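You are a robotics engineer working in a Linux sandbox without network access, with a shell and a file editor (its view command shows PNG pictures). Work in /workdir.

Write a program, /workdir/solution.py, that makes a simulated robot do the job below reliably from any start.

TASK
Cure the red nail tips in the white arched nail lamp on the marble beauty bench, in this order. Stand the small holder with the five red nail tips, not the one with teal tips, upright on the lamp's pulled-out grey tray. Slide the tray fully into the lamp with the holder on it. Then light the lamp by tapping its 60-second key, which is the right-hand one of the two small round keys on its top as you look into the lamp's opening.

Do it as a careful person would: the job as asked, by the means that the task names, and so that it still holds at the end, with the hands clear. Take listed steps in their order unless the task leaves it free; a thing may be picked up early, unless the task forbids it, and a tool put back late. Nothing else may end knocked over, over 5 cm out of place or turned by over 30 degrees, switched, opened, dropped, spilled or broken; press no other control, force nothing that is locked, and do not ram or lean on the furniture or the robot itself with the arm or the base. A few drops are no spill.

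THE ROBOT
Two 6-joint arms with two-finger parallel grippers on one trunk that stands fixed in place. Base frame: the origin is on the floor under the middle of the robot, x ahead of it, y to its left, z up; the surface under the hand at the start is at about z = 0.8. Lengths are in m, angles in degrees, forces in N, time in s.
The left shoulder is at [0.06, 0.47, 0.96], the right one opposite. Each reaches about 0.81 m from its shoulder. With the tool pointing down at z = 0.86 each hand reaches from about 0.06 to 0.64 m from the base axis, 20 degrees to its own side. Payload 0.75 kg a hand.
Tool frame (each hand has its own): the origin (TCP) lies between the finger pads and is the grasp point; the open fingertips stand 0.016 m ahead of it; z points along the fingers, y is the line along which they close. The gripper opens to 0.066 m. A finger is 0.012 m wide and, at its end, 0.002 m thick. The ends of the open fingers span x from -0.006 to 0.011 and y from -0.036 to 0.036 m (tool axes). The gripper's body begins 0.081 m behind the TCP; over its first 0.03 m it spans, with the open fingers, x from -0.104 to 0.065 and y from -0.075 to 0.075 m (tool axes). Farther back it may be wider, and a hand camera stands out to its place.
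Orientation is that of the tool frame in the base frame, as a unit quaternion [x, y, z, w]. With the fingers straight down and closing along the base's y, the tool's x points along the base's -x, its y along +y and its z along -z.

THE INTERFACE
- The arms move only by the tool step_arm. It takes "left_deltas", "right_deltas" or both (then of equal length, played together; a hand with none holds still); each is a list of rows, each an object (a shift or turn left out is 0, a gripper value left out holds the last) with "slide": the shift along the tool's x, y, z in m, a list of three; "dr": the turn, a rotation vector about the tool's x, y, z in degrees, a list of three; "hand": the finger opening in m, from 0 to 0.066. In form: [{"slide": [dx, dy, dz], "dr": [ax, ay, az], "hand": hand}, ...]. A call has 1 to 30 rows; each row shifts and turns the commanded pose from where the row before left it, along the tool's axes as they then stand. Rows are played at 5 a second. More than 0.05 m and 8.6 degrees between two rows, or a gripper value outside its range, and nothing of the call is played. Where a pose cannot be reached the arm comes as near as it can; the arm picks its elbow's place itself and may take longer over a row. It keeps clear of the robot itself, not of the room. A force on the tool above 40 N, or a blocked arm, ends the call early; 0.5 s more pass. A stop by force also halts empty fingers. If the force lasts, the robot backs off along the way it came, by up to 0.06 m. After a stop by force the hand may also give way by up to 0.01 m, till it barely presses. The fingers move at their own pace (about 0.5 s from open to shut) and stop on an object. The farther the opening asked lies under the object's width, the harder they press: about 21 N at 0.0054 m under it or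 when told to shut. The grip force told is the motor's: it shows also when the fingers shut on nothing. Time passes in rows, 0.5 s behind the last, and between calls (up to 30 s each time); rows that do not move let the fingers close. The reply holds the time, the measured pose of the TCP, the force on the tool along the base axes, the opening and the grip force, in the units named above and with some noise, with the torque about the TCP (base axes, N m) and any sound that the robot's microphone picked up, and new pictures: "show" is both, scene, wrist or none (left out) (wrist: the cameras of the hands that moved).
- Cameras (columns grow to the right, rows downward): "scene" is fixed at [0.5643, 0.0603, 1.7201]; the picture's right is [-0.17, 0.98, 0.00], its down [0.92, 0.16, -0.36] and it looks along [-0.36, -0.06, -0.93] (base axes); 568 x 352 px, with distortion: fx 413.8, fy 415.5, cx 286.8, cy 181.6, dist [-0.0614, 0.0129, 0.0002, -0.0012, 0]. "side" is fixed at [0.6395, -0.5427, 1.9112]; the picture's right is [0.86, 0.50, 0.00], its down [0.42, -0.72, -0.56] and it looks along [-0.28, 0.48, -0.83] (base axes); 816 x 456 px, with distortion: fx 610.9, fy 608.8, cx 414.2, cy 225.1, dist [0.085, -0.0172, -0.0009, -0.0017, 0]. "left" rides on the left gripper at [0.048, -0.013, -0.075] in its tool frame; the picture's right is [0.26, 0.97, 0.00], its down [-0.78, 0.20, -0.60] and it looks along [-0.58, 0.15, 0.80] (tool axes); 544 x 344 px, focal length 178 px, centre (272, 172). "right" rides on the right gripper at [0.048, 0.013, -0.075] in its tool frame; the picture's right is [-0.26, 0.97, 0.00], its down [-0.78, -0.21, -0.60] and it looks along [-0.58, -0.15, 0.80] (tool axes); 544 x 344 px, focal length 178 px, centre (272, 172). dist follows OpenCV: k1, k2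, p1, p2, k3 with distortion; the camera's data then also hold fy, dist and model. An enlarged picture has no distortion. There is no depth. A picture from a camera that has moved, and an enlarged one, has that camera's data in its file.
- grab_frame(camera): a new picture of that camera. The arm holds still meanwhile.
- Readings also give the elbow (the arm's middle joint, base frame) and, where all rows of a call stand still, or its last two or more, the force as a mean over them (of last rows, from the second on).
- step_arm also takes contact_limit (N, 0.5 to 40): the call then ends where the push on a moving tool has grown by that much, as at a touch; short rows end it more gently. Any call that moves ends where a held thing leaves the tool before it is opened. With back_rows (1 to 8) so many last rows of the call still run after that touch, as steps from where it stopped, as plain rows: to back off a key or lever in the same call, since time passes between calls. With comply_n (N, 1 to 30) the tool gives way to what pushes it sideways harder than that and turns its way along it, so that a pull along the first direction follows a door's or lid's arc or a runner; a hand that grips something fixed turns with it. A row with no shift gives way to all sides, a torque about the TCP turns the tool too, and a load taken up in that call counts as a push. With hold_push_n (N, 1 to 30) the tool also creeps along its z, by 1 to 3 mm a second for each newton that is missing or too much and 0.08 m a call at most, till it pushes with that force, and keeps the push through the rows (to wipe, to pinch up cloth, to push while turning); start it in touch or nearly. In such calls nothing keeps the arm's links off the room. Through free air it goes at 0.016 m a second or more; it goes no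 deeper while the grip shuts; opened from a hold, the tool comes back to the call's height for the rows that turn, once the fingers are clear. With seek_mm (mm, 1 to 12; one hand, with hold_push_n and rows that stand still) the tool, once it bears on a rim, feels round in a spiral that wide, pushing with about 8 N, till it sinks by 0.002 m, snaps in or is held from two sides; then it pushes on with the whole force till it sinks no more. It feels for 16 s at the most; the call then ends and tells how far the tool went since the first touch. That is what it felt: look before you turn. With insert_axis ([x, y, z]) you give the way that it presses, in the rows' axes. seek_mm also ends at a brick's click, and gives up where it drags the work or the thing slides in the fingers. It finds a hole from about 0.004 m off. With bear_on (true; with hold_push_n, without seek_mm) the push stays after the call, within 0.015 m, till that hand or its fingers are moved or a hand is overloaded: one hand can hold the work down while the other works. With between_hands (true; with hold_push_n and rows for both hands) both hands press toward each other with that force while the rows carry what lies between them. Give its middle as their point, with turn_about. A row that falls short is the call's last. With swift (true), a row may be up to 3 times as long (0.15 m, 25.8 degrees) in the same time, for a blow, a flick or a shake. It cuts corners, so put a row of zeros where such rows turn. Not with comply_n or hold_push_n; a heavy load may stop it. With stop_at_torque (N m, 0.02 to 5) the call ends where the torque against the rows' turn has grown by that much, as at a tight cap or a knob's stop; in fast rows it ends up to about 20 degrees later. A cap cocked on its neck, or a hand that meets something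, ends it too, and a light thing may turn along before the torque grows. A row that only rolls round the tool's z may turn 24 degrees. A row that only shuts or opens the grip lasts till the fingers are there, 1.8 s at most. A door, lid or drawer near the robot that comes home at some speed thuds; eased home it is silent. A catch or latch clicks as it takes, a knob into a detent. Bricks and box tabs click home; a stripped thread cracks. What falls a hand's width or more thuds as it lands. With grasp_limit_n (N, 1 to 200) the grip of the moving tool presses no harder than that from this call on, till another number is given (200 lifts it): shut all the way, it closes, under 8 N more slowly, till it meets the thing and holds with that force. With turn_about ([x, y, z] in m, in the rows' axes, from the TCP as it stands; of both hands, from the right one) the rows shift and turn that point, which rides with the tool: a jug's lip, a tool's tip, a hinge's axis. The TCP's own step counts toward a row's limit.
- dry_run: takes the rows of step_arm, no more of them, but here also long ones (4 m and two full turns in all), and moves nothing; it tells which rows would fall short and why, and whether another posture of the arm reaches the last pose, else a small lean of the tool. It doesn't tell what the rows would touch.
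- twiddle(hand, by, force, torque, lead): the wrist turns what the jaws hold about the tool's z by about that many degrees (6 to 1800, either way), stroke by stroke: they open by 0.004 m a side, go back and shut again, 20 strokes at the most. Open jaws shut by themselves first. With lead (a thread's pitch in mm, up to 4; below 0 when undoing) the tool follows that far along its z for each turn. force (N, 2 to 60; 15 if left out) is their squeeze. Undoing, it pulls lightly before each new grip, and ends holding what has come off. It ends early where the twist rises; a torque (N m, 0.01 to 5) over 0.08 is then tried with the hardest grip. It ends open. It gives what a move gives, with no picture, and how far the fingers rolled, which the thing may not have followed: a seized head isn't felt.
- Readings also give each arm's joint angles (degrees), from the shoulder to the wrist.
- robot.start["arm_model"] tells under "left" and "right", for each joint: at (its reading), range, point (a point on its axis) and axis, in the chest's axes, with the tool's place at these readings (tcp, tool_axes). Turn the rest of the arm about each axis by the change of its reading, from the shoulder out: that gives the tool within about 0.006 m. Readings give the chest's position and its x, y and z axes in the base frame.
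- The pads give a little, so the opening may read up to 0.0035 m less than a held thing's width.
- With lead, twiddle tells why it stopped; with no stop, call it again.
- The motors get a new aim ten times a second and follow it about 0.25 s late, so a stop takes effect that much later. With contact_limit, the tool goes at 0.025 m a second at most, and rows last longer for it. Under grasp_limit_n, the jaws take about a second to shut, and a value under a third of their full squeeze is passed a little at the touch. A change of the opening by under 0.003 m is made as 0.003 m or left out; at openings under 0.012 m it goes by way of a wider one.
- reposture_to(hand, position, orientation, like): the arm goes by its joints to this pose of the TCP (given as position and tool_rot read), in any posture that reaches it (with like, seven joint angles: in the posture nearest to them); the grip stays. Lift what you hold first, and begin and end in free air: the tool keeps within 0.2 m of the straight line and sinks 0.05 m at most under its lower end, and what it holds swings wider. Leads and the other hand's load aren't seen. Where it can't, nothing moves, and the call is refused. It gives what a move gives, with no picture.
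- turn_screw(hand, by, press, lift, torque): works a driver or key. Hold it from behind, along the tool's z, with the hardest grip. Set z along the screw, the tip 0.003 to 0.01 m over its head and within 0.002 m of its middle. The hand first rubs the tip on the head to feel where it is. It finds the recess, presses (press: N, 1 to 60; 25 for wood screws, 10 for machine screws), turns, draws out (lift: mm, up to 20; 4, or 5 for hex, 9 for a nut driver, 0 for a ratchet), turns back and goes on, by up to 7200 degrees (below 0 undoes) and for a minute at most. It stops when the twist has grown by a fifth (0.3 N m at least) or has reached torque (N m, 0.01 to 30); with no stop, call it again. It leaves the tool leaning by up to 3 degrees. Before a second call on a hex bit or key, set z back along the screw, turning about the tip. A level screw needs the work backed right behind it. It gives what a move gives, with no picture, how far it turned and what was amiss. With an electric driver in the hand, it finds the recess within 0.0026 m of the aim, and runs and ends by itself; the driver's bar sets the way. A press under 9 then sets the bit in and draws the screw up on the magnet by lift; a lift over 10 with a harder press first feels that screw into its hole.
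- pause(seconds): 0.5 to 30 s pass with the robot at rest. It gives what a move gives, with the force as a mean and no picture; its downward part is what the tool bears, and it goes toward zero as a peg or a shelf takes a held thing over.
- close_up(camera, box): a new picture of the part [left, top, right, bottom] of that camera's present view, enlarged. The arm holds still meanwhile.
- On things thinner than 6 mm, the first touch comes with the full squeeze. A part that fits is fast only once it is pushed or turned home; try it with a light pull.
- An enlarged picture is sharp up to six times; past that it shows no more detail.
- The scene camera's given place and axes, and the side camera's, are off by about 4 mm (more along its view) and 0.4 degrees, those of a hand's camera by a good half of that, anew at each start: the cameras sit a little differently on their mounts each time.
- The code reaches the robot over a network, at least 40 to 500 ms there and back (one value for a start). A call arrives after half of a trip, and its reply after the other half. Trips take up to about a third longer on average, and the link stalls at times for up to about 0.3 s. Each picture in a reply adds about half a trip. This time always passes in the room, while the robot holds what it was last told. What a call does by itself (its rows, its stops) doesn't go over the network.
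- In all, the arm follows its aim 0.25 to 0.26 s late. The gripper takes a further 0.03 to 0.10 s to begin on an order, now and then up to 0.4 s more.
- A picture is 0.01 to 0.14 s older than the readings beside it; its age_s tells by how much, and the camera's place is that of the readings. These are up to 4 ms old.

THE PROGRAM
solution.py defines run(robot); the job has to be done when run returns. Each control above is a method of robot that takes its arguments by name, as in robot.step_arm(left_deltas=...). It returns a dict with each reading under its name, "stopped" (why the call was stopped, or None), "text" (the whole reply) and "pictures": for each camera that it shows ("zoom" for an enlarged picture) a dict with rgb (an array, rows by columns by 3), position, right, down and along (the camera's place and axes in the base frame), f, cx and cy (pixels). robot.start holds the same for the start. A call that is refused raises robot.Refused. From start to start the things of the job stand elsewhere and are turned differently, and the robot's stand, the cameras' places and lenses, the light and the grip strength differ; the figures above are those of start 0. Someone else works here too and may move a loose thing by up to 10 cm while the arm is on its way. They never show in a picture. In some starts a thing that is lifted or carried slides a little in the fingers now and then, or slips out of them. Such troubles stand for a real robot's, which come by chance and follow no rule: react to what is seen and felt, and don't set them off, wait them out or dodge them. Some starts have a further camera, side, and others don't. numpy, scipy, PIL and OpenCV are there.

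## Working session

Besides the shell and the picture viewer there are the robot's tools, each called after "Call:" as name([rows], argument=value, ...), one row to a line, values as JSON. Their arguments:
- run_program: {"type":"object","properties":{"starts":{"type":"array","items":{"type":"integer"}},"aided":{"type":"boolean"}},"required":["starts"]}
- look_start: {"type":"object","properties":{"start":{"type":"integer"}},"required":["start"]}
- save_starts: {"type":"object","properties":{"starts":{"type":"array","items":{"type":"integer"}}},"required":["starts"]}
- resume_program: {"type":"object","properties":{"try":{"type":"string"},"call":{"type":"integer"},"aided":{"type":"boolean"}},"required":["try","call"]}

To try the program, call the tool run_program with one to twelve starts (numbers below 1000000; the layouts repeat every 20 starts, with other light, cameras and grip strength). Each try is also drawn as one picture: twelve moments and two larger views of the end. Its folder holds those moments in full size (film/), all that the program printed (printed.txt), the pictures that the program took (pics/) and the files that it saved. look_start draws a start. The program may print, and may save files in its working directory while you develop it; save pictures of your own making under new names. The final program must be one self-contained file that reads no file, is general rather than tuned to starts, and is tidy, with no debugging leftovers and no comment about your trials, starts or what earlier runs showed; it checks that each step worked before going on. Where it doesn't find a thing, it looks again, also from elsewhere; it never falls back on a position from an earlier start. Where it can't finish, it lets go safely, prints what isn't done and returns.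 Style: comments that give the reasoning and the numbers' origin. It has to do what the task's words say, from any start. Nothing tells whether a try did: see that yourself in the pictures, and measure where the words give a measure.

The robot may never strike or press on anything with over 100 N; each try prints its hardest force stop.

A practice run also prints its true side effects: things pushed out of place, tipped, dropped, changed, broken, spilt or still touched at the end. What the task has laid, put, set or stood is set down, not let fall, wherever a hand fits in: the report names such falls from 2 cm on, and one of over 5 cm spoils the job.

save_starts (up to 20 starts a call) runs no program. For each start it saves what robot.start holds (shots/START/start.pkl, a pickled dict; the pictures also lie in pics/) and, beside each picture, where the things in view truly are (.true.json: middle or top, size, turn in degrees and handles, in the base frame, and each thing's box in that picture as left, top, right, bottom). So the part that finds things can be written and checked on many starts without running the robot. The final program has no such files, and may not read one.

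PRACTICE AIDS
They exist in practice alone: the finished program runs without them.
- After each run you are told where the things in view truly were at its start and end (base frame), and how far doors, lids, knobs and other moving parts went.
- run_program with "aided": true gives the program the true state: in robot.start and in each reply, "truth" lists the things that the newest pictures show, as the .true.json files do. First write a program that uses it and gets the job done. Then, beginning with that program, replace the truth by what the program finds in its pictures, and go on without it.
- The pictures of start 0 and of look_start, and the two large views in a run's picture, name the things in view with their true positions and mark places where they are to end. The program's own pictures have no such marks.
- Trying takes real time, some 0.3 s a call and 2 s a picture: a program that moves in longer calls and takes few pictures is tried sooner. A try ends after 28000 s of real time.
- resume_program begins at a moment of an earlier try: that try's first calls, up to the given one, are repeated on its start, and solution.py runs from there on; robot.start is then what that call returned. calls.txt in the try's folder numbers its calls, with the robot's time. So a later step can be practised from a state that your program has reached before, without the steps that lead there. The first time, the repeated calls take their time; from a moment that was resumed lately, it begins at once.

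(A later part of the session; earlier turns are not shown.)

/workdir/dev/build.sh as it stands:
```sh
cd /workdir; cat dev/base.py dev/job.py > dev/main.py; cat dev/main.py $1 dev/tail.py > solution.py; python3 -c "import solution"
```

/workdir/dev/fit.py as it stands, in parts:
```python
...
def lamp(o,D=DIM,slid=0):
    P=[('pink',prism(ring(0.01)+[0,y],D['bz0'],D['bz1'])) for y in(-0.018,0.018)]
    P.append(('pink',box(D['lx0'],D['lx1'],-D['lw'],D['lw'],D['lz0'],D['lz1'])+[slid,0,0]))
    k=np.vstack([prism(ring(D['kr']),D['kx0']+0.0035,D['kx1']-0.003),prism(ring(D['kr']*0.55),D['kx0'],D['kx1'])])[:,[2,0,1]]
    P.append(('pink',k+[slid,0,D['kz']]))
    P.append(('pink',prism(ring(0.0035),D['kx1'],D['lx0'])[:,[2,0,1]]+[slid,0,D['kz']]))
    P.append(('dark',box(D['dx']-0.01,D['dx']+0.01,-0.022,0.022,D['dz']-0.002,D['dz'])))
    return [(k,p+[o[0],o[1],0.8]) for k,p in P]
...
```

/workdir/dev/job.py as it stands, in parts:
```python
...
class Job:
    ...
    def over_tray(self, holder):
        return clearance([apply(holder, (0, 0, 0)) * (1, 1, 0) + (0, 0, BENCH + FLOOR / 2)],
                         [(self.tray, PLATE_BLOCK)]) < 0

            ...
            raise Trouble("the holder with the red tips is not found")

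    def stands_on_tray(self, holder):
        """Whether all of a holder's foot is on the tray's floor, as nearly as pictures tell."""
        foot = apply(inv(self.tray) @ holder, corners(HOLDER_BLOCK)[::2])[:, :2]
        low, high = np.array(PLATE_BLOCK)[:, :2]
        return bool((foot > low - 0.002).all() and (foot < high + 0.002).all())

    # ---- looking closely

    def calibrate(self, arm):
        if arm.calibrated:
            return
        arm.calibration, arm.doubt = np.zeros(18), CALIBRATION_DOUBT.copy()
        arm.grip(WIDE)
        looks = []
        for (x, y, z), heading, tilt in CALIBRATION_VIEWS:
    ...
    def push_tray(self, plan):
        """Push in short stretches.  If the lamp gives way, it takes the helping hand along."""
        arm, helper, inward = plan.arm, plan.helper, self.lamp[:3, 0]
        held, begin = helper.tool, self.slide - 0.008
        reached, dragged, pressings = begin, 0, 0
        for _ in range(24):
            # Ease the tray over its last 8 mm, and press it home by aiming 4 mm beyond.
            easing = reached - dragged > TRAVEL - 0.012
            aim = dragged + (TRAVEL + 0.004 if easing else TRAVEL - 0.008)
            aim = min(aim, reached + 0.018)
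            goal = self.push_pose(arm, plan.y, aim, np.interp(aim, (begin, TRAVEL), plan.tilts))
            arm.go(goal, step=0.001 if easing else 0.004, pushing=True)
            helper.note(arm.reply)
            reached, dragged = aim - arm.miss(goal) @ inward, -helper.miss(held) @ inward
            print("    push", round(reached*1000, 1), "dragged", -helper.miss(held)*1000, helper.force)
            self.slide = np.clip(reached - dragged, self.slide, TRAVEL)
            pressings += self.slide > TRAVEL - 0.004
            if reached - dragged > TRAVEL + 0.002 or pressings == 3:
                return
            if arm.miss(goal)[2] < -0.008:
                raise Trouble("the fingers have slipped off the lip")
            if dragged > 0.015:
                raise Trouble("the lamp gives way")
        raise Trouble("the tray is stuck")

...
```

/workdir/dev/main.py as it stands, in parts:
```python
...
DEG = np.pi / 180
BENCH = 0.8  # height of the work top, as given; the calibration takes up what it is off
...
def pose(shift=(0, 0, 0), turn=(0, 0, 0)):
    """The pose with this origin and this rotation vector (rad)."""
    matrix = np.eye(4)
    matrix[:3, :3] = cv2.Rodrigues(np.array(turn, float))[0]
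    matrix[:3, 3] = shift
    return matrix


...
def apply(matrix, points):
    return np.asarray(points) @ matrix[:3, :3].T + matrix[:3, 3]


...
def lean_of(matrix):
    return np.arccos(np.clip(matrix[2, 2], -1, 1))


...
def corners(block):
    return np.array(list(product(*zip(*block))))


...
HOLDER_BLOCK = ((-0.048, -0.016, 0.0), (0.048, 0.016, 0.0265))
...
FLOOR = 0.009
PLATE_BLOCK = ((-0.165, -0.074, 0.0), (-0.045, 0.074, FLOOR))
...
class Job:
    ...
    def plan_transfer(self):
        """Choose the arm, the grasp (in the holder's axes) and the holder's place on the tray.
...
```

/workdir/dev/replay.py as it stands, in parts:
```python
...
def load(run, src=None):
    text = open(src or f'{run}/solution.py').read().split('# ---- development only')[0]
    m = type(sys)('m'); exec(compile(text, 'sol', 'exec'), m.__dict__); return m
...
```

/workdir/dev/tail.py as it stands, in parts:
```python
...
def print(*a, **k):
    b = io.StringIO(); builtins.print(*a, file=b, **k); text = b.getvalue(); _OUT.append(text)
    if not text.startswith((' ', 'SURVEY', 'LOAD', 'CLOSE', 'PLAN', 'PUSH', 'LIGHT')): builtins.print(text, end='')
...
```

```bash
cd /workdir && for s in 1 2 4; do echo == $s; grep -E '^(SURVEY|PUSH|PLAN|Look|LOAD|CLOSE|LIGHT|  count|    push)' runs/012_start$s/debug.txt | head -40; done
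```

```text
== 1
SURVEY t 2.1 3.9 slide -1.5 lamp [529.  -57.9 800. ] -0.2 red [310.9 -21.8 800. ] 95.0 teal [ 232.4 -117.   800. ] -90.3
PLAN 1.79 left tilt 28 [ 4.2 -0.  20.2] 0.05 goal 105
LOAD_TRAY t 55.3 3.9 slide -1.5 lamp [529.  -57.9 800. ] -0.2 red [307.7 -19.4 801.1] 95.3 teal [ 232.4 -117.   800. ] -90.3
SURVEY t 59.6 3.9 slide -1.6 lamp [529.1 -57.9 800. ] -0.1 red [416.1 -55.5 809. ] 104.3 teal [ 232.4 -117.   800. ] -90.3
PUSHPLAN 2.11 left 0.036 [28. 42.] hold tilt 32
    push 3.9 dragged [ 1.1 -0.1 -0.1] [-2.3, 1.6, 24.0]
    push 19.5 dragged [ 1.2 -0.1 -0.2] [-3.6, 0.9, 24.6]
    push 37.3 dragged [ 1.2 -0.1 -0.2] [-3.7, 1.1, 24.3]
    push 53.8 dragged [ 1.2 -0.1 -0.2] [-4.3, 0.7, 23.3]
    push 72.3 dragged [ 1.3 -0.1 -0.2] [-4.1, 1.2, 23.4]
    push 89.5 dragged [ 1.3 -0.1 -0.2] [-4.9, 0.3, 23.1]
    push 108.2 dragged [ 1.3 -0.1 -0.2] [-5.7, 0.4, 22.9]
    push 116.5 dragged [ 3.6 -1.6 -0.1] [-3.9, 1.1, 21.8]
    push 120.3 dragged [ 5.1 -3.1  0.1] [-2.5, 1.2, 21.8]
    push 122.9 dragged [ 6.5 -4.4  0.1] [0.1, 0.2, 21.4]
CLOSE_TRAY t 155.4 151.9 slide 115.0 lamp [528.1 -58.7 801.4] 0.0 red [416.1 -55.5 809. ] 104.3 teal [ 232.4 -117.   800. ] -90.3
SURVEY t 162.3 151.9 slide 114.5 lamp [539.5 -60.5 800. ] -3.5 teal [ 232.4 -117.   800. ] -90.3
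  countdown True 2061 [-0.2 -0.4  0.5  0.6 -0.7 -0.3]
LIGHT_LAMP t 162.3 196.4 slide 114.5 lamp [538.2 -61.6 800.5] -3.6 teal [ 232.4 -117.   800. ] -90.3
== 2
SURVEY t 1.8 3.5 slide -1.7 lamp [531.3  -7.4 800. ] 0.2 red [396.6  95.3 800. ] -4.3 teal [289.   63.5 800. ] -90.0
PLAN 2.5 left tilt 28 [-4.2  0.  20.2] 0.044 goal -75
LOAD_TRAY t 51.0 3.5 slide -1.7 lamp [531.3  -7.4 800. ] 0.2 red [394.   93.3 799.6] -4.6 teal [289.   63.5 800. ] -90.0
SURVEY t 55.0 3.5 slide -1.7 lamp [531.3  -7.4 800. ] 0.2 red [415.5  -7.6 809. ] -75.0 teal [289.   63.5 800. ] -90.0
PUSHPLAN 1.99 left 0.024 [15. 32.] hold tilt 46
    push 2.8 dragged [ 0.1 -0.  -0.1] [14.8, 2.6, 27.9]
    push 19.4 dragged [ 0.  -0.  -0.1] [12.3, 0.7, 27.5]
    push 35.0 dragged [ 0.  -0.  -0.1] [11.2, 1.7, 26.8]
    push 49.9 dragged [ 0. -0.  0.] [9.9, 0.4, 25.4]
    push 68.0 dragged [ 0.  -0.1  0. ] [9.0, 1.0, 26.0]
    push 85.0 dragged [-0.1 -0.   0.1] [7.1, -0.8, 24.7]
    push 103.3 dragged [-0.1 -0.   0.1] [7.5, -0.6, 25.4]
    push 113.8 dragged [ 0.  -0.   0.1] [6.5, -0.8, 24.7]
    push 114.6 dragged [ 0.4 -0.1  0. ] [1.5, -3.3, 22.9]
    push 118.9 dragged [ 1.7 -1.8  0. ] [-6.2, -8.6, 20.7]
CLOSE_TRAY t 148.2 144.4 slide 115.0 lamp [530.9  -7.2 800.3] 0.3 red [415.5  -7.6 809. ] -75.0 teal [289.   63.5 800. ] -90.0
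SURVEY t 153.9 144.4 slide 114.3 lamp [535.7  -6.1 800. ] -2.1 teal [289.   63.5 800. ] -90.0
  countdown True 549 [-0.1 -0.3  0.4  0.5 -0.3 -0.3]
LIGHT_LAMP t 153.9 181.2 slide 114.3 lamp [535.1  -4.6 799.3] -2.5 teal [289.   63.5 800. ] -90.0
== 4
SURVEY t 1.8 3.8 slide 1.0 lamp [526.9  -5.3 800. ] 0.4 red [264.7 145.2 800. ] 109.2 teal [288.1  25.  800. ] -89.8
PLAN 2.37 left tilt 20 [ 2. -0. 20.] 0.05 goal 105
LOAD_TRAY t 58.9 3.8 slide 1.0 lamp [526.9  -5.3 800. ] 0.4 red [264.1 144.4 799. ] 109.5 teal [288.1  25.  800. ] -89.8
SURVEY t 63.2 3.8 slide 1.0 lamp [526.9  -5.3 800. ] 0.4 red [407.8  -1.6 809. ] 105.2 teal [288.1  24.9 800. ] -89.8
PUSHPLAN 1.93 left 0.024 [15.2 32. ] hold tilt 46
Looking again: the holder is no longer well on the tray.
SURVEY t 109.3 87.2 slide 1.0 lamp [526.9  -5.3 800. ] 0.4 red [463.2 -12.2 809. ] 104.5 teal [288.2  25.1 800. ] -89.7
Looking again: no arm can take the holder to the tray.
SURVEY t 109.3 87.2 slide 1.0 lamp [526.9  -5.3 800. ] 0.4 red [463.2 -12.2 809. ] 104.5 teal [288.1  25.  800. ] -89.8
Looking again: no arm can take the holder to the tray.
SURVEY t 109.3 87.2 slide 1.0 lamp [526.9  -5.3 800. ] 0.4 red [463.2 -12.2 809. ] 104.5 teal [288.2  25.1 800. ] -89.7
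Looking again: no arm can take the holder to the tray.
SURVEY t 109.3 87.2 slide 1.0 lamp [526.9  -5.3 800. ] 0.4 red [463.2 -12.2 809. ] 104.5 teal [288.2  25.1 800. ] -89.7
Looking again: no arm can take the holder to the tray.
SURVEY t 109.3 87.2 slide 1.0 lamp [527.   -5.3 800. ] 0.4 red [463.2 -12.2 809. ] 104.5 teal [288.2  25.1 800. ] -89.7
Looking again: no arm can take the holder to the tray.
SURVEY t 109.3 87.2 slide 1.0 lamp [526.9  -5.3 800. ] 0.4 red [463.2 -12.4 809. ] 104.5 teal [288.2  25.1 800. ] -89.7
Looking again: no arm can take the holder to the tray.
SURVEY t 109.3 87.2 slide 1.0 lamp [526.9  -5.3 800. ] 0.4 red [463.2 -12.2 809. ] 104.5 teal [288.2  25.1 800. ] -89.7
Looking again: no arm can take the holder to the tray.
SURVEY t 109.3 87.2 slide 1.0 lamp [526.9  -5.3 800. ] 0.4 red [463.2 -12.2 809. ] 104.5 teal [288.2  25.1 800. ] -89.7
Looking again: no arm can take the holder to the tray.
```

View /workdir/runs/012_start4/film.png

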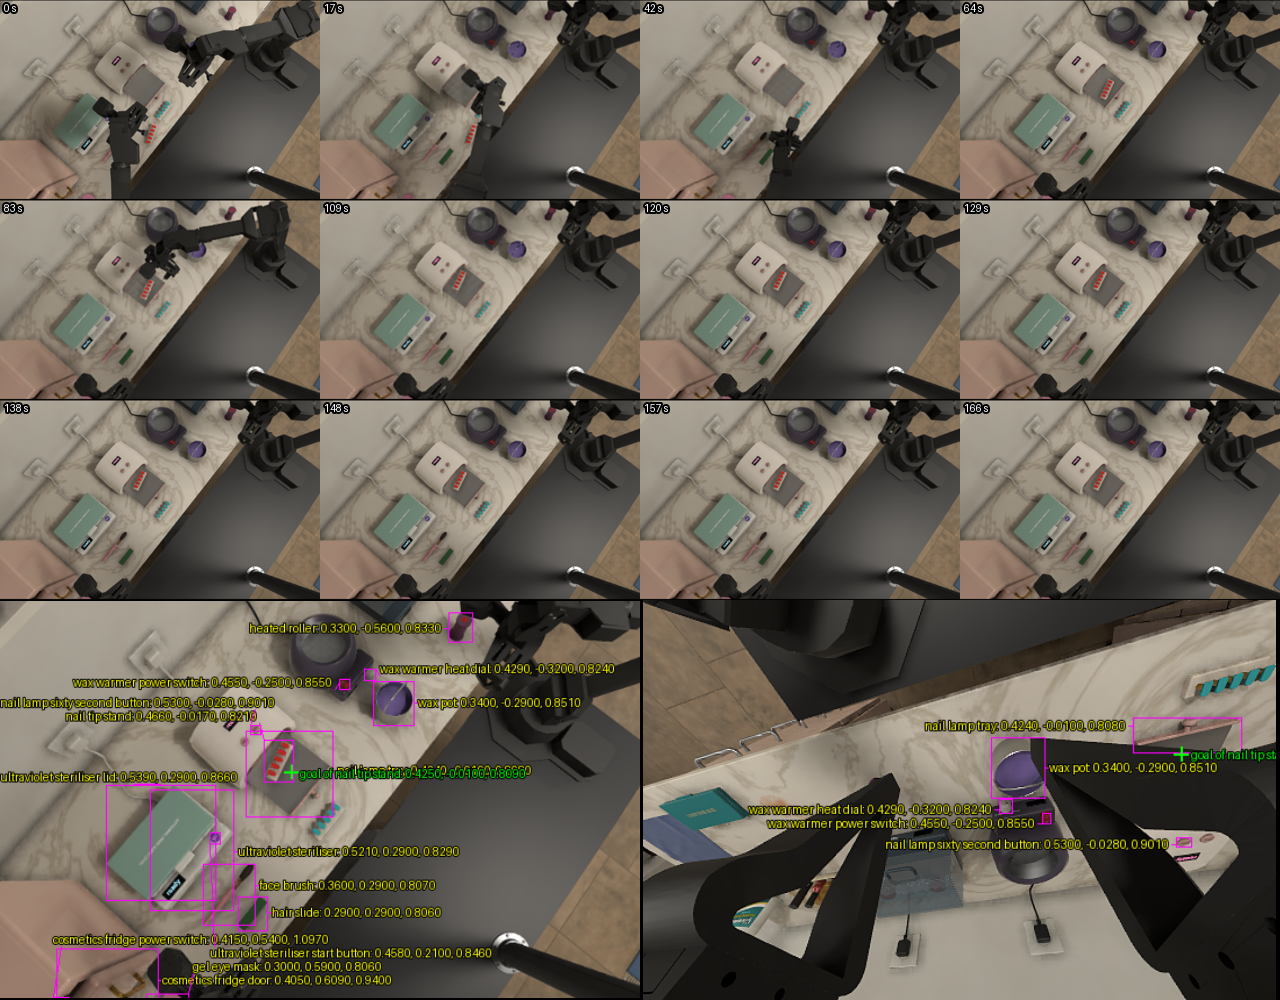

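```bash
cd /workdir && ls runs/012_start4/pics | sed -n 1,200p | tr '\n' ' ' | cut -c1-1500; echo; grep -nE 'mv c|fit#' runs/012_start4/debug.txt | sed -n 40,75p | cut -c1-170; ls runs/012_start2/pics/*.png | tail -22 | tr '\n' ' '
```

```text
000_left.json 000_left.png 000_right.json 000_right.png 000_scene.json 000_scene.png 000_side.json 000_side.png 003_scene.json 003_scene.png 004_zoom.json 004_zoom.png 005_zoom.json 005_zoom.png 006_scene.json 006_scene.png 007_zoom.json 007_zoom.png 008_scene.json 008_scene.png 009_zoom.json 009_zoom.png 013_left.json 013_left.png 015_left.json 015_left.png 018_left.json 018_left.png 023_left.json 023_left.png 025_left.json 025_left.png 030_left.json 030_left.png 035_left.json 035_left.png 037_left.json 037_left.png 040_left.json 040_left.png 042_left.json 042_left.png 044_left.json 044_left.png 052_scene.json 052_scene.png 053_zoom.json 053_zoom.png 054_zoom.json 054_zoom.png 055_scene.json 055_scene.png 056_zoom.json 056_zoom.png 057_scene.json 057_scene.png 058_zoom.json 058_zoom.png 062_right.json 062_right.png 064_right.json 064_right.png 067_right.json 067_right.png 073_left.json 073_left.png 080_scene.json 080_scene.png 081_zoom.json 081_zoom.png 085_scene.json 085_scene.png 086_zoom.json 086_zoom.png 087_zoom.json 087_zoom.png 088_scene.json 088_scene.png 089_zoom.json 089_zoom.png 090_scene.json 090_scene.png 091_zoom.json 091_zoom.png 092_scene.json 092_scene.png 093_zoom.json 093_zoom.png 094_zoom.json 094_zoom.png 095_scene.json 095_scene.png 096_zoom.json 096_zoom.png 097_scene.json 097_scene.png 098_zoom.json 098_zoom.png 099_scene.json 099_scene.png 100_zoom.json 100_zoom.png 101_zoom.json 101_zoom.png 102_scene.json 102_scene.png 103_zoom.json 103_zoom.png 10

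43:    mv c42 l t61.0 to [405.2  13.6 973.7] miss [ 0.  -1.3  0.4] F [-0.8, 0.0, -8.5] el 59 wr 71 gap 0.0481 
44:  fit#22 c45 pink seen 1.00 match 1.00 [ 1.4  0.  -1.1] [ 0.8 -0.1  0.4]
45:  fit#23 c46 pink seen 1.00 match 0.99 [-1.   0.3 -0. ] [ 0.  -0.  -0.2]
46:  fit#24 c48 teal seen 1.00 match 1.00 [0.7 0.2 0.3] [0.1 0.7 6.2]
47:  fit#25 c48 teal seen 1.00 match 0.67 [-0.6 -3.2 -0.4] [ 0.2 -0.3  6.1]
48:  fit#26 c50 red seen 1.00 match 1.00 [-0.2  0.4  1.3] [-0.9 -0.6 -2.8]
49:  fit#27 c50 red seen 1.00 match 0.69 [ 0.4 -3.4 -0.1] [ 0.2  0.2 -2.8]
52:    mv c52 r t76.3 to [296.9  -6.9 950. ] miss [ 0.3 -0.9 -0.4] F [-9.0, -20.5, -5.2] el 62 wr 82 gap 0.066 
53:    mv c54 r t79.4 to [337.3 -56.6 920. ] miss [ 0.6 -1.  -0.2] F [10.1, 18.3, 0.7] el 87 wr 59 gap 0.066 
54:    mv c56 r t82.6 to [397.4 -76.2 920. ] miss [-0.1  0.1 -0.4] F [-13.8, -12.2, -3.0] el 78 wr 65 gap 0.066 
55:  fit#28 c57 pink seen 0.99 match 0.95 [ 0.2  0.3  0.2 -0.7 -0.4 -1.6] [-3.5  1.7 -4.5] [0. 0. 0.]
56:  fit#29 c57 pink seen 0.97 match 0.95 [ 0.3  0.2 -0.3  0.3  0.  -1.6] [ 0.3 -1.7 -2.9] [-0.3  0.2 -0.1]
57:  fit#30 c57 pink seen 0.48 match 0.99 [ 0.1 -0.2 -0.3  0.8  0.8 -2. ] [ 2.   1.9 -3.5] [-0.   0.2 -0.2]
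58:    mv c58 r t85.0 to [396.3 -71.6 973.6] miss [-0.7 -0.2 -0.1] F [0.8, -0.2, -8.8] el 70 wr 74 gap 0.066 
59:    mv c60 l t92.1 to [317.9  -6.8 925. ] miss [-1.  -2.7  1.9] F [-7.7, 21.1, -3.7] el 65 wr 74 gap 0.0481 
60:  fit#31 c62 pink seen 1.00 match 0.98 [-0.   0.4  0.2] [0.  0.  0.1]
61:    mv c64 l t98.1 to [344.2  17.4 844.6] miss [-0.7 -0.4  1.7] F [1.9, -4.7, 5.6] el 79 wr 55 gap 0.0 
62:    mv c65 l t99.2 to [344.2  17.4 834.6] miss [-1.  -0.5  0.4] F [2.7, -2.8, 6.7] el 79 wr 54 gap 0.0 
63:    mv c66 l t101.0 to [344.2  17.4 810.6] miss [-0.6 -0.9  2. ] F [2.8, -3.3, 6.0] el 81 wr 50 gap 0.0 
64:    mv c67 l t102.3 to [344.2  17.4 804.6] miss [-0.1 -0.3  1.7] F [3.0, -4.6, 5.3] el 81 wr 49 gap 0.0 
65:  fit#32 c69 red seen 1.00 match 1.00 [1.2 0.  1.3] [-1.2 -0.6  2.4]
66:  fit#33 c69 red seen 1.00 match 0.70 [-0.5 -3.1 -0.3] [0.3 0.1 2.3]
68:    mv c70 l t107.2 to [344.3  17.7 973.6] miss [ 2.8  2.5 -1.3] F [-1.6, 1.3, -8.5] el 64 wr 76 gap 0.0 
69:  fit#34 c73 pink seen 1.00 match 1.00 [ 1.2  0.2 -0.7] [ 0.9 -0.   0.4]
70:  fit#35 c74 pink seen 1.00 match 0.98 [-1.   0.3 -0. ] [ 0.  -0.  -0.2]
71:  fit#36 c76 teal seen 1.00 match 0.69 [-0.7  0.9 -0.3] [-0.1 -0.4 -5.7]
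72:  fit#37 c76 teal seen 1.00 match 1.00 [ 0.3 -3.8  0.4] [ 0.2  0.5 -5.7]
73:  fit#38 c78 red seen 1.00 match 1.00 [1.2 0.  1.3] [-1.2 -0.7  2.5]
74:  fit#39 c78 red seen 1.00 match 0.70 [-0.5 -3.1 -0.2] [0.3 0.1 2.3]
77:  fit#40 c80 pink seen 1.00 match 1.00 [ 1.3 -0.  -0.9] [ 0.8 -0.1  0.4]
78:  fit#41 c81 pink seen 1.00 match 1.00 [-1.   0.4 -0. ] [ 0.  -0.  -0.2]
79:  fit#42 c83 teal seen 1.00 match 1.00 [0.7 0.2 0.3] [0.1 0.7 6.2]
80:  fit#43 c83 teal seen 1.00 match 0.68 [-0.6 -3.2 -0.4] [ 0.2 -0.4  6.2]
81:  fit#44 c85 red seen 1.00 match 1.00 [1.2 0.  1.3] [-1.2 -0.6  2.5]
82:  fit#45 c85 red seen 1.00 match 0.70 [-0.5 -3.1 -0.2] [0.3 0.1 2.3]
85:  fit#46 c87 pink seen 1.00 match 1.00 [ 1.2  0.1 -0.8] [0.9 0.  0.4]
runs/012_start2/pics/079_scene.png runs/012_start2/pics/080_zoom.png runs/012_start2/pics/081_zoom.png runs/012_start2/pics/082_zoom.png runs/012_start2/pics/083_zoom.png runs/012_start2/pics/084_side.png runs/012_start2/pics/085_zoom.png runs/012_start2/pics/124_left.png runs/012_start2/pics/125_zoom.png runs/012_start2/pics/128_scene.png runs/012_start2/pics/129_zoom.png runs/012_start2/pics/130_zoom.png runs/012_start2/pics/131_scene.png runs/012_start2/pics/132_zoom.png runs/012_start2/pics/133_scene.png runs/012_start2/pics/134_zoom.png runs/012_start2/pics/135_zoom.png runs/012_start2/pics/136_side.png runs/012_start2/pics/141_right.png runs/012_start2/pics/153_right.png runs/012_start2/pics/154_zoom.png runs/012_start2/pics/156_zoom.png 
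```

```bash
cd /workdir && cat dev/tile.py && python3 dev/tile.py /tmp/a.png 2 760 runs/012_start4/pics/067_right.png runs/012_start4/pics/073_left.png runs/012_start2/pics/124_left.png runs/012_start2/pics/125_zoom.png
```

```text
import sys,cv2,numpy as np
# tile.py out cols width files...
out,cols,w=sys.argv[1],int(sys.argv[2]),int(sys.argv[3])
ims=[]
for f in sys.argv[4:]:
    im=cv2.imread(f); h=int(round(im.shape[0]*w/im.shape[1])); im=cv2.resize(im,(w,h),interpolation=cv2.INTER_CUBIC if w>im.shape[1] else cv2.INTER_AREA)
    cv2.putText(im,f.split('/')[-1][:-4],(3,14),0,0.5,(0,255,255),1); ims.append(im)
H=max(i.shape[0] for i in ims)
ims=[np.pad(i,((0,H-i.shape[0]),(0,0),(0,0))) for i in ims]
while len(ims)%cols: ims.append(np.zeros_like(ims[0]))
cv2.imwrite(out,np.vstack([np.hstack(ims[i:i+cols]) for i in range(0,len(ims),cols)]))
```

View /tmp/a.png

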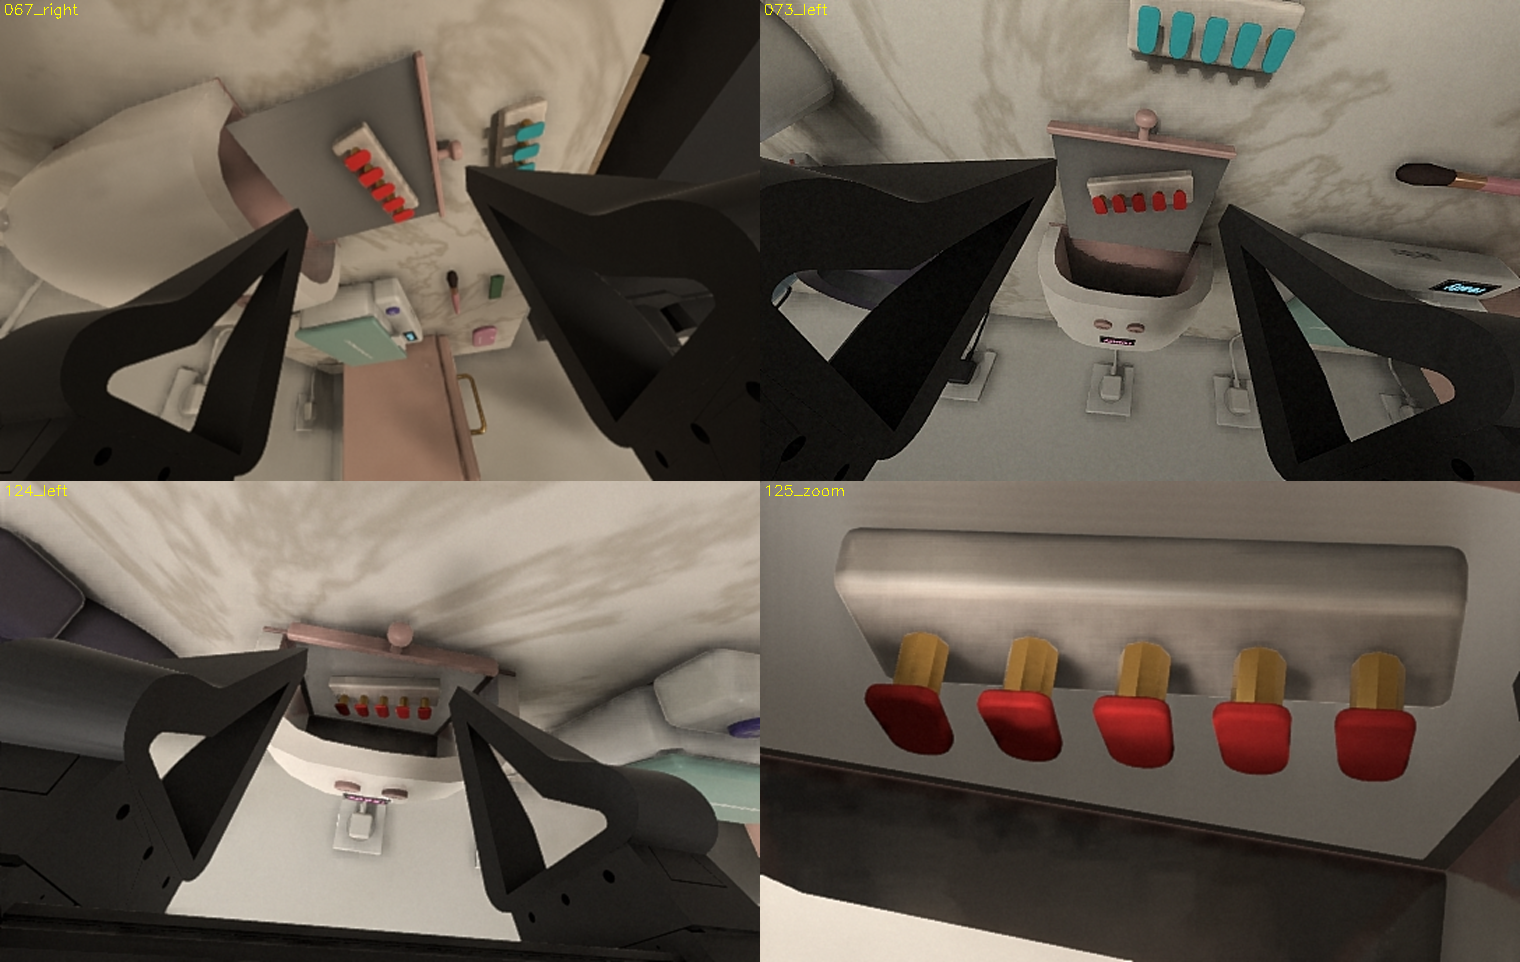

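```bash
cd /workdir && cat dev/t21.py; cat > dev/t23.py <<'EOF'
import sys,pickle,json,glob
sys.path.insert(0,'dev')
from main import *
class R: pass
def mk(s):
    r=R(); r.start=pickle.load(open(f'shots/{s}/start.pkl','rb')); return Job(r)
j=mk(0)
for lx,ly in ((0.53,-0.01),(0.58,0.04),(0.58,-0.06)):
  j.lamp=pose((lx,ly,BENCH)); j.teal=j.lamp@pose((-0.25,0.0,0),(0,0,np.pi/2))
  print('lamp',lx,ly)
  for x in (-0.14,-0.12,-0.10,-0.085,-0.07,-0.06):
    row=[]
    for y in (-0.06,-0.045,-0.03,0.03,0.045,0.06):
        j.red=j.lamp@pose((x,y,FLOOR),(0,0,100*DEG))
        try:
            p=j.plan_transfer(); row.append(f"{p.arm.name[0]}{p.cost:4.1f}t{180-lean_of(p.grasp)/DEG:2.0f}")
        except Trouble: row.append('   -    ')
    print(x,*row)
EOF
time python3 dev/t23.py
```

```text
import sys, pickle, json, glob, time
sys.path.insert(0,'dev')
import numpy as np
from main import *
from scipy.spatial import cKDTree
np.set_printoptions(precision=3, suppress=True)
class R: pass
X = np.vstack([lattice(b, 0.008) for b in (((-0.032,-0.075,-0.111),(0.032,0.075,-0.078)), ((-0.11,-0.027,-0.14),(-0.03,0.027,-0.09)), ((0.03,-0.025,-0.10),(0.065,0.025,-0.07)), ((-0.04,-0.04,-0.24),(0.04,0.04,-0.11)))] + [hand_points(0)[len(GRIPPER_BODY):]])
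for s in range(20):
    r = R(); r.start = pickle.load(open(f'shots/{s}/start.pkl','rb'))
    tr = sum((json.load(open(f))['things'] for f in sorted(glob.glob(f'shots/{s}/pics/*.true.json'))), [])
    c = [t for t in tr if t['name']=='nail lamp'][0]['centre']
    H = {tuple(t['centre']): t for t in tr if t['name']=='nail tip stand'}
    job = Job(r); job.lamp = pose((c[0]-0.037,c[1],0.8))
    for t in H.values():
        p = pose((*t['centre'][:2],0.8),(0,0,t['yaw']*DEG))
        if t['yaw']==-90: job.teal = p
        else: job.red = p
    t0=time.time(); p = job.plan_push(); t0=time.time()-t0
    end = job.push_pose(p.arm, p.y, TRAVEL, p.tilts[1])
    d = cKDTree(apply(end, X)).query(apply(p.hold, X))[0].min()
    k = [job.touch_pose(a, KEY_60) for a in job.arms]
    print(s, c[:2], 'teal', (job.teal-job.lamp)[:2,3], f"cost {p.cost:.2f} {p.arm.name} y {p.y} tilts {np.array(p.tilts)} hold tilt {180-lean_of(p.hold)/DEG:.0f} head {np.arctan2(p.hold[1,2],p.hold[0,2])/DEG:.0f} el {p.helper.joints_for(p.hold)[2]/DEG:.0f} / {p.arm.joints_for(end)[2]/DEG:.0f} gap {d:.3f} key", [round(float(x[0]),2) for x in k], f"{t0:.1f}s")
lamp 0.53 -0.01
-0.14 r 2.5t20 r 3.4t20 r 3.4t20 r 3.5t20 r 3.7t20 r 4.1t28
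-0.12 l 2.0t36 l 1.8t28 l 1.6t28 l 1.5t28 l 1.5t28 l 1.5t28
-0.1 r13.0t 0 r13.9t 0    -     l 5.5t28 l 4.1t28 l 3.0t36
-0.085    -        -        -        -        -     l 4.2t36
-0.07    -        -        -        -        -        -    
-0.06    -        -        -        -        -        -    
lamp 0.58 0.04
-0.14 r 3.0t28 r 4.1t36 r 4.2t36 l 4.7t28 l 4.7t28 l 4.7t28
-0.12 l 1.8t36 l 1.7t28 l 1.6t28 l 1.5t28 l 1.5t28 l 1.5t28
-0.1    -        -        -     l 5.5t28 l 3.8t36 l 2.7t36
-0.085    -        -        -        -        -     l 3.9t36
-0.07    -        -        -        -        -        -    
-0.06    -        -        -        -        -        -    
lamp 0.58 -0.06
-0.14 r 2.5t20 r 3.4t20 r 3.4t20 r 3.5t20 r 3.7t20 r 4.0t20
-0.12 r 3.4t10 r 3.9t10 l 4.7t36 l 2.3t36 l 2.2t36 l 2.2t36
-0.1 r12.8t 0 r13.5t 0 r14.7t 0 l 6.5t28 l 4.0t36 l 3.0t36
-0.085    -        -        -        -        -     l 4.2t36
-0.07    -        -        -        -        -        -    
-0.06    -        -        -        -        -        -    
real	0m36.423s
user	0m36.417s
sys	0m0.063s
```

```bash
cd /workdir && python3 - <<'EOF'
import re
p='dev/job.py'; s=open(p).read()
old=s[s.index("    def stands_on_tray(self, holder):"):s.index("    # ---- looking closely")]
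new='''    def stands_on_tray(self, holder):
        """Whether a holder is on the tray and clear of the lip and of the arch's sides.

        A corner may jut over the tray's inner end: the lamp's back wall brushes it home."""
        foot = apply(inv(self.tray) @ holder, corners(HOLDER_BLOCK))
        (front, side, _), slack = PLATE_BLOCK[0], 0.002
        return (self.over_tray(holder) and foot[:, 0].min() > front - slack
                and np.abs(foot[:, 1]).max() < -side + slack)

'''
s=s.replace(old,new)
s=s.replace("or pressings == 3:","or pressings == 2:")
open(p,'w').write(s)
EOF
sh dev/build.sh
```

```text
(no output)
```

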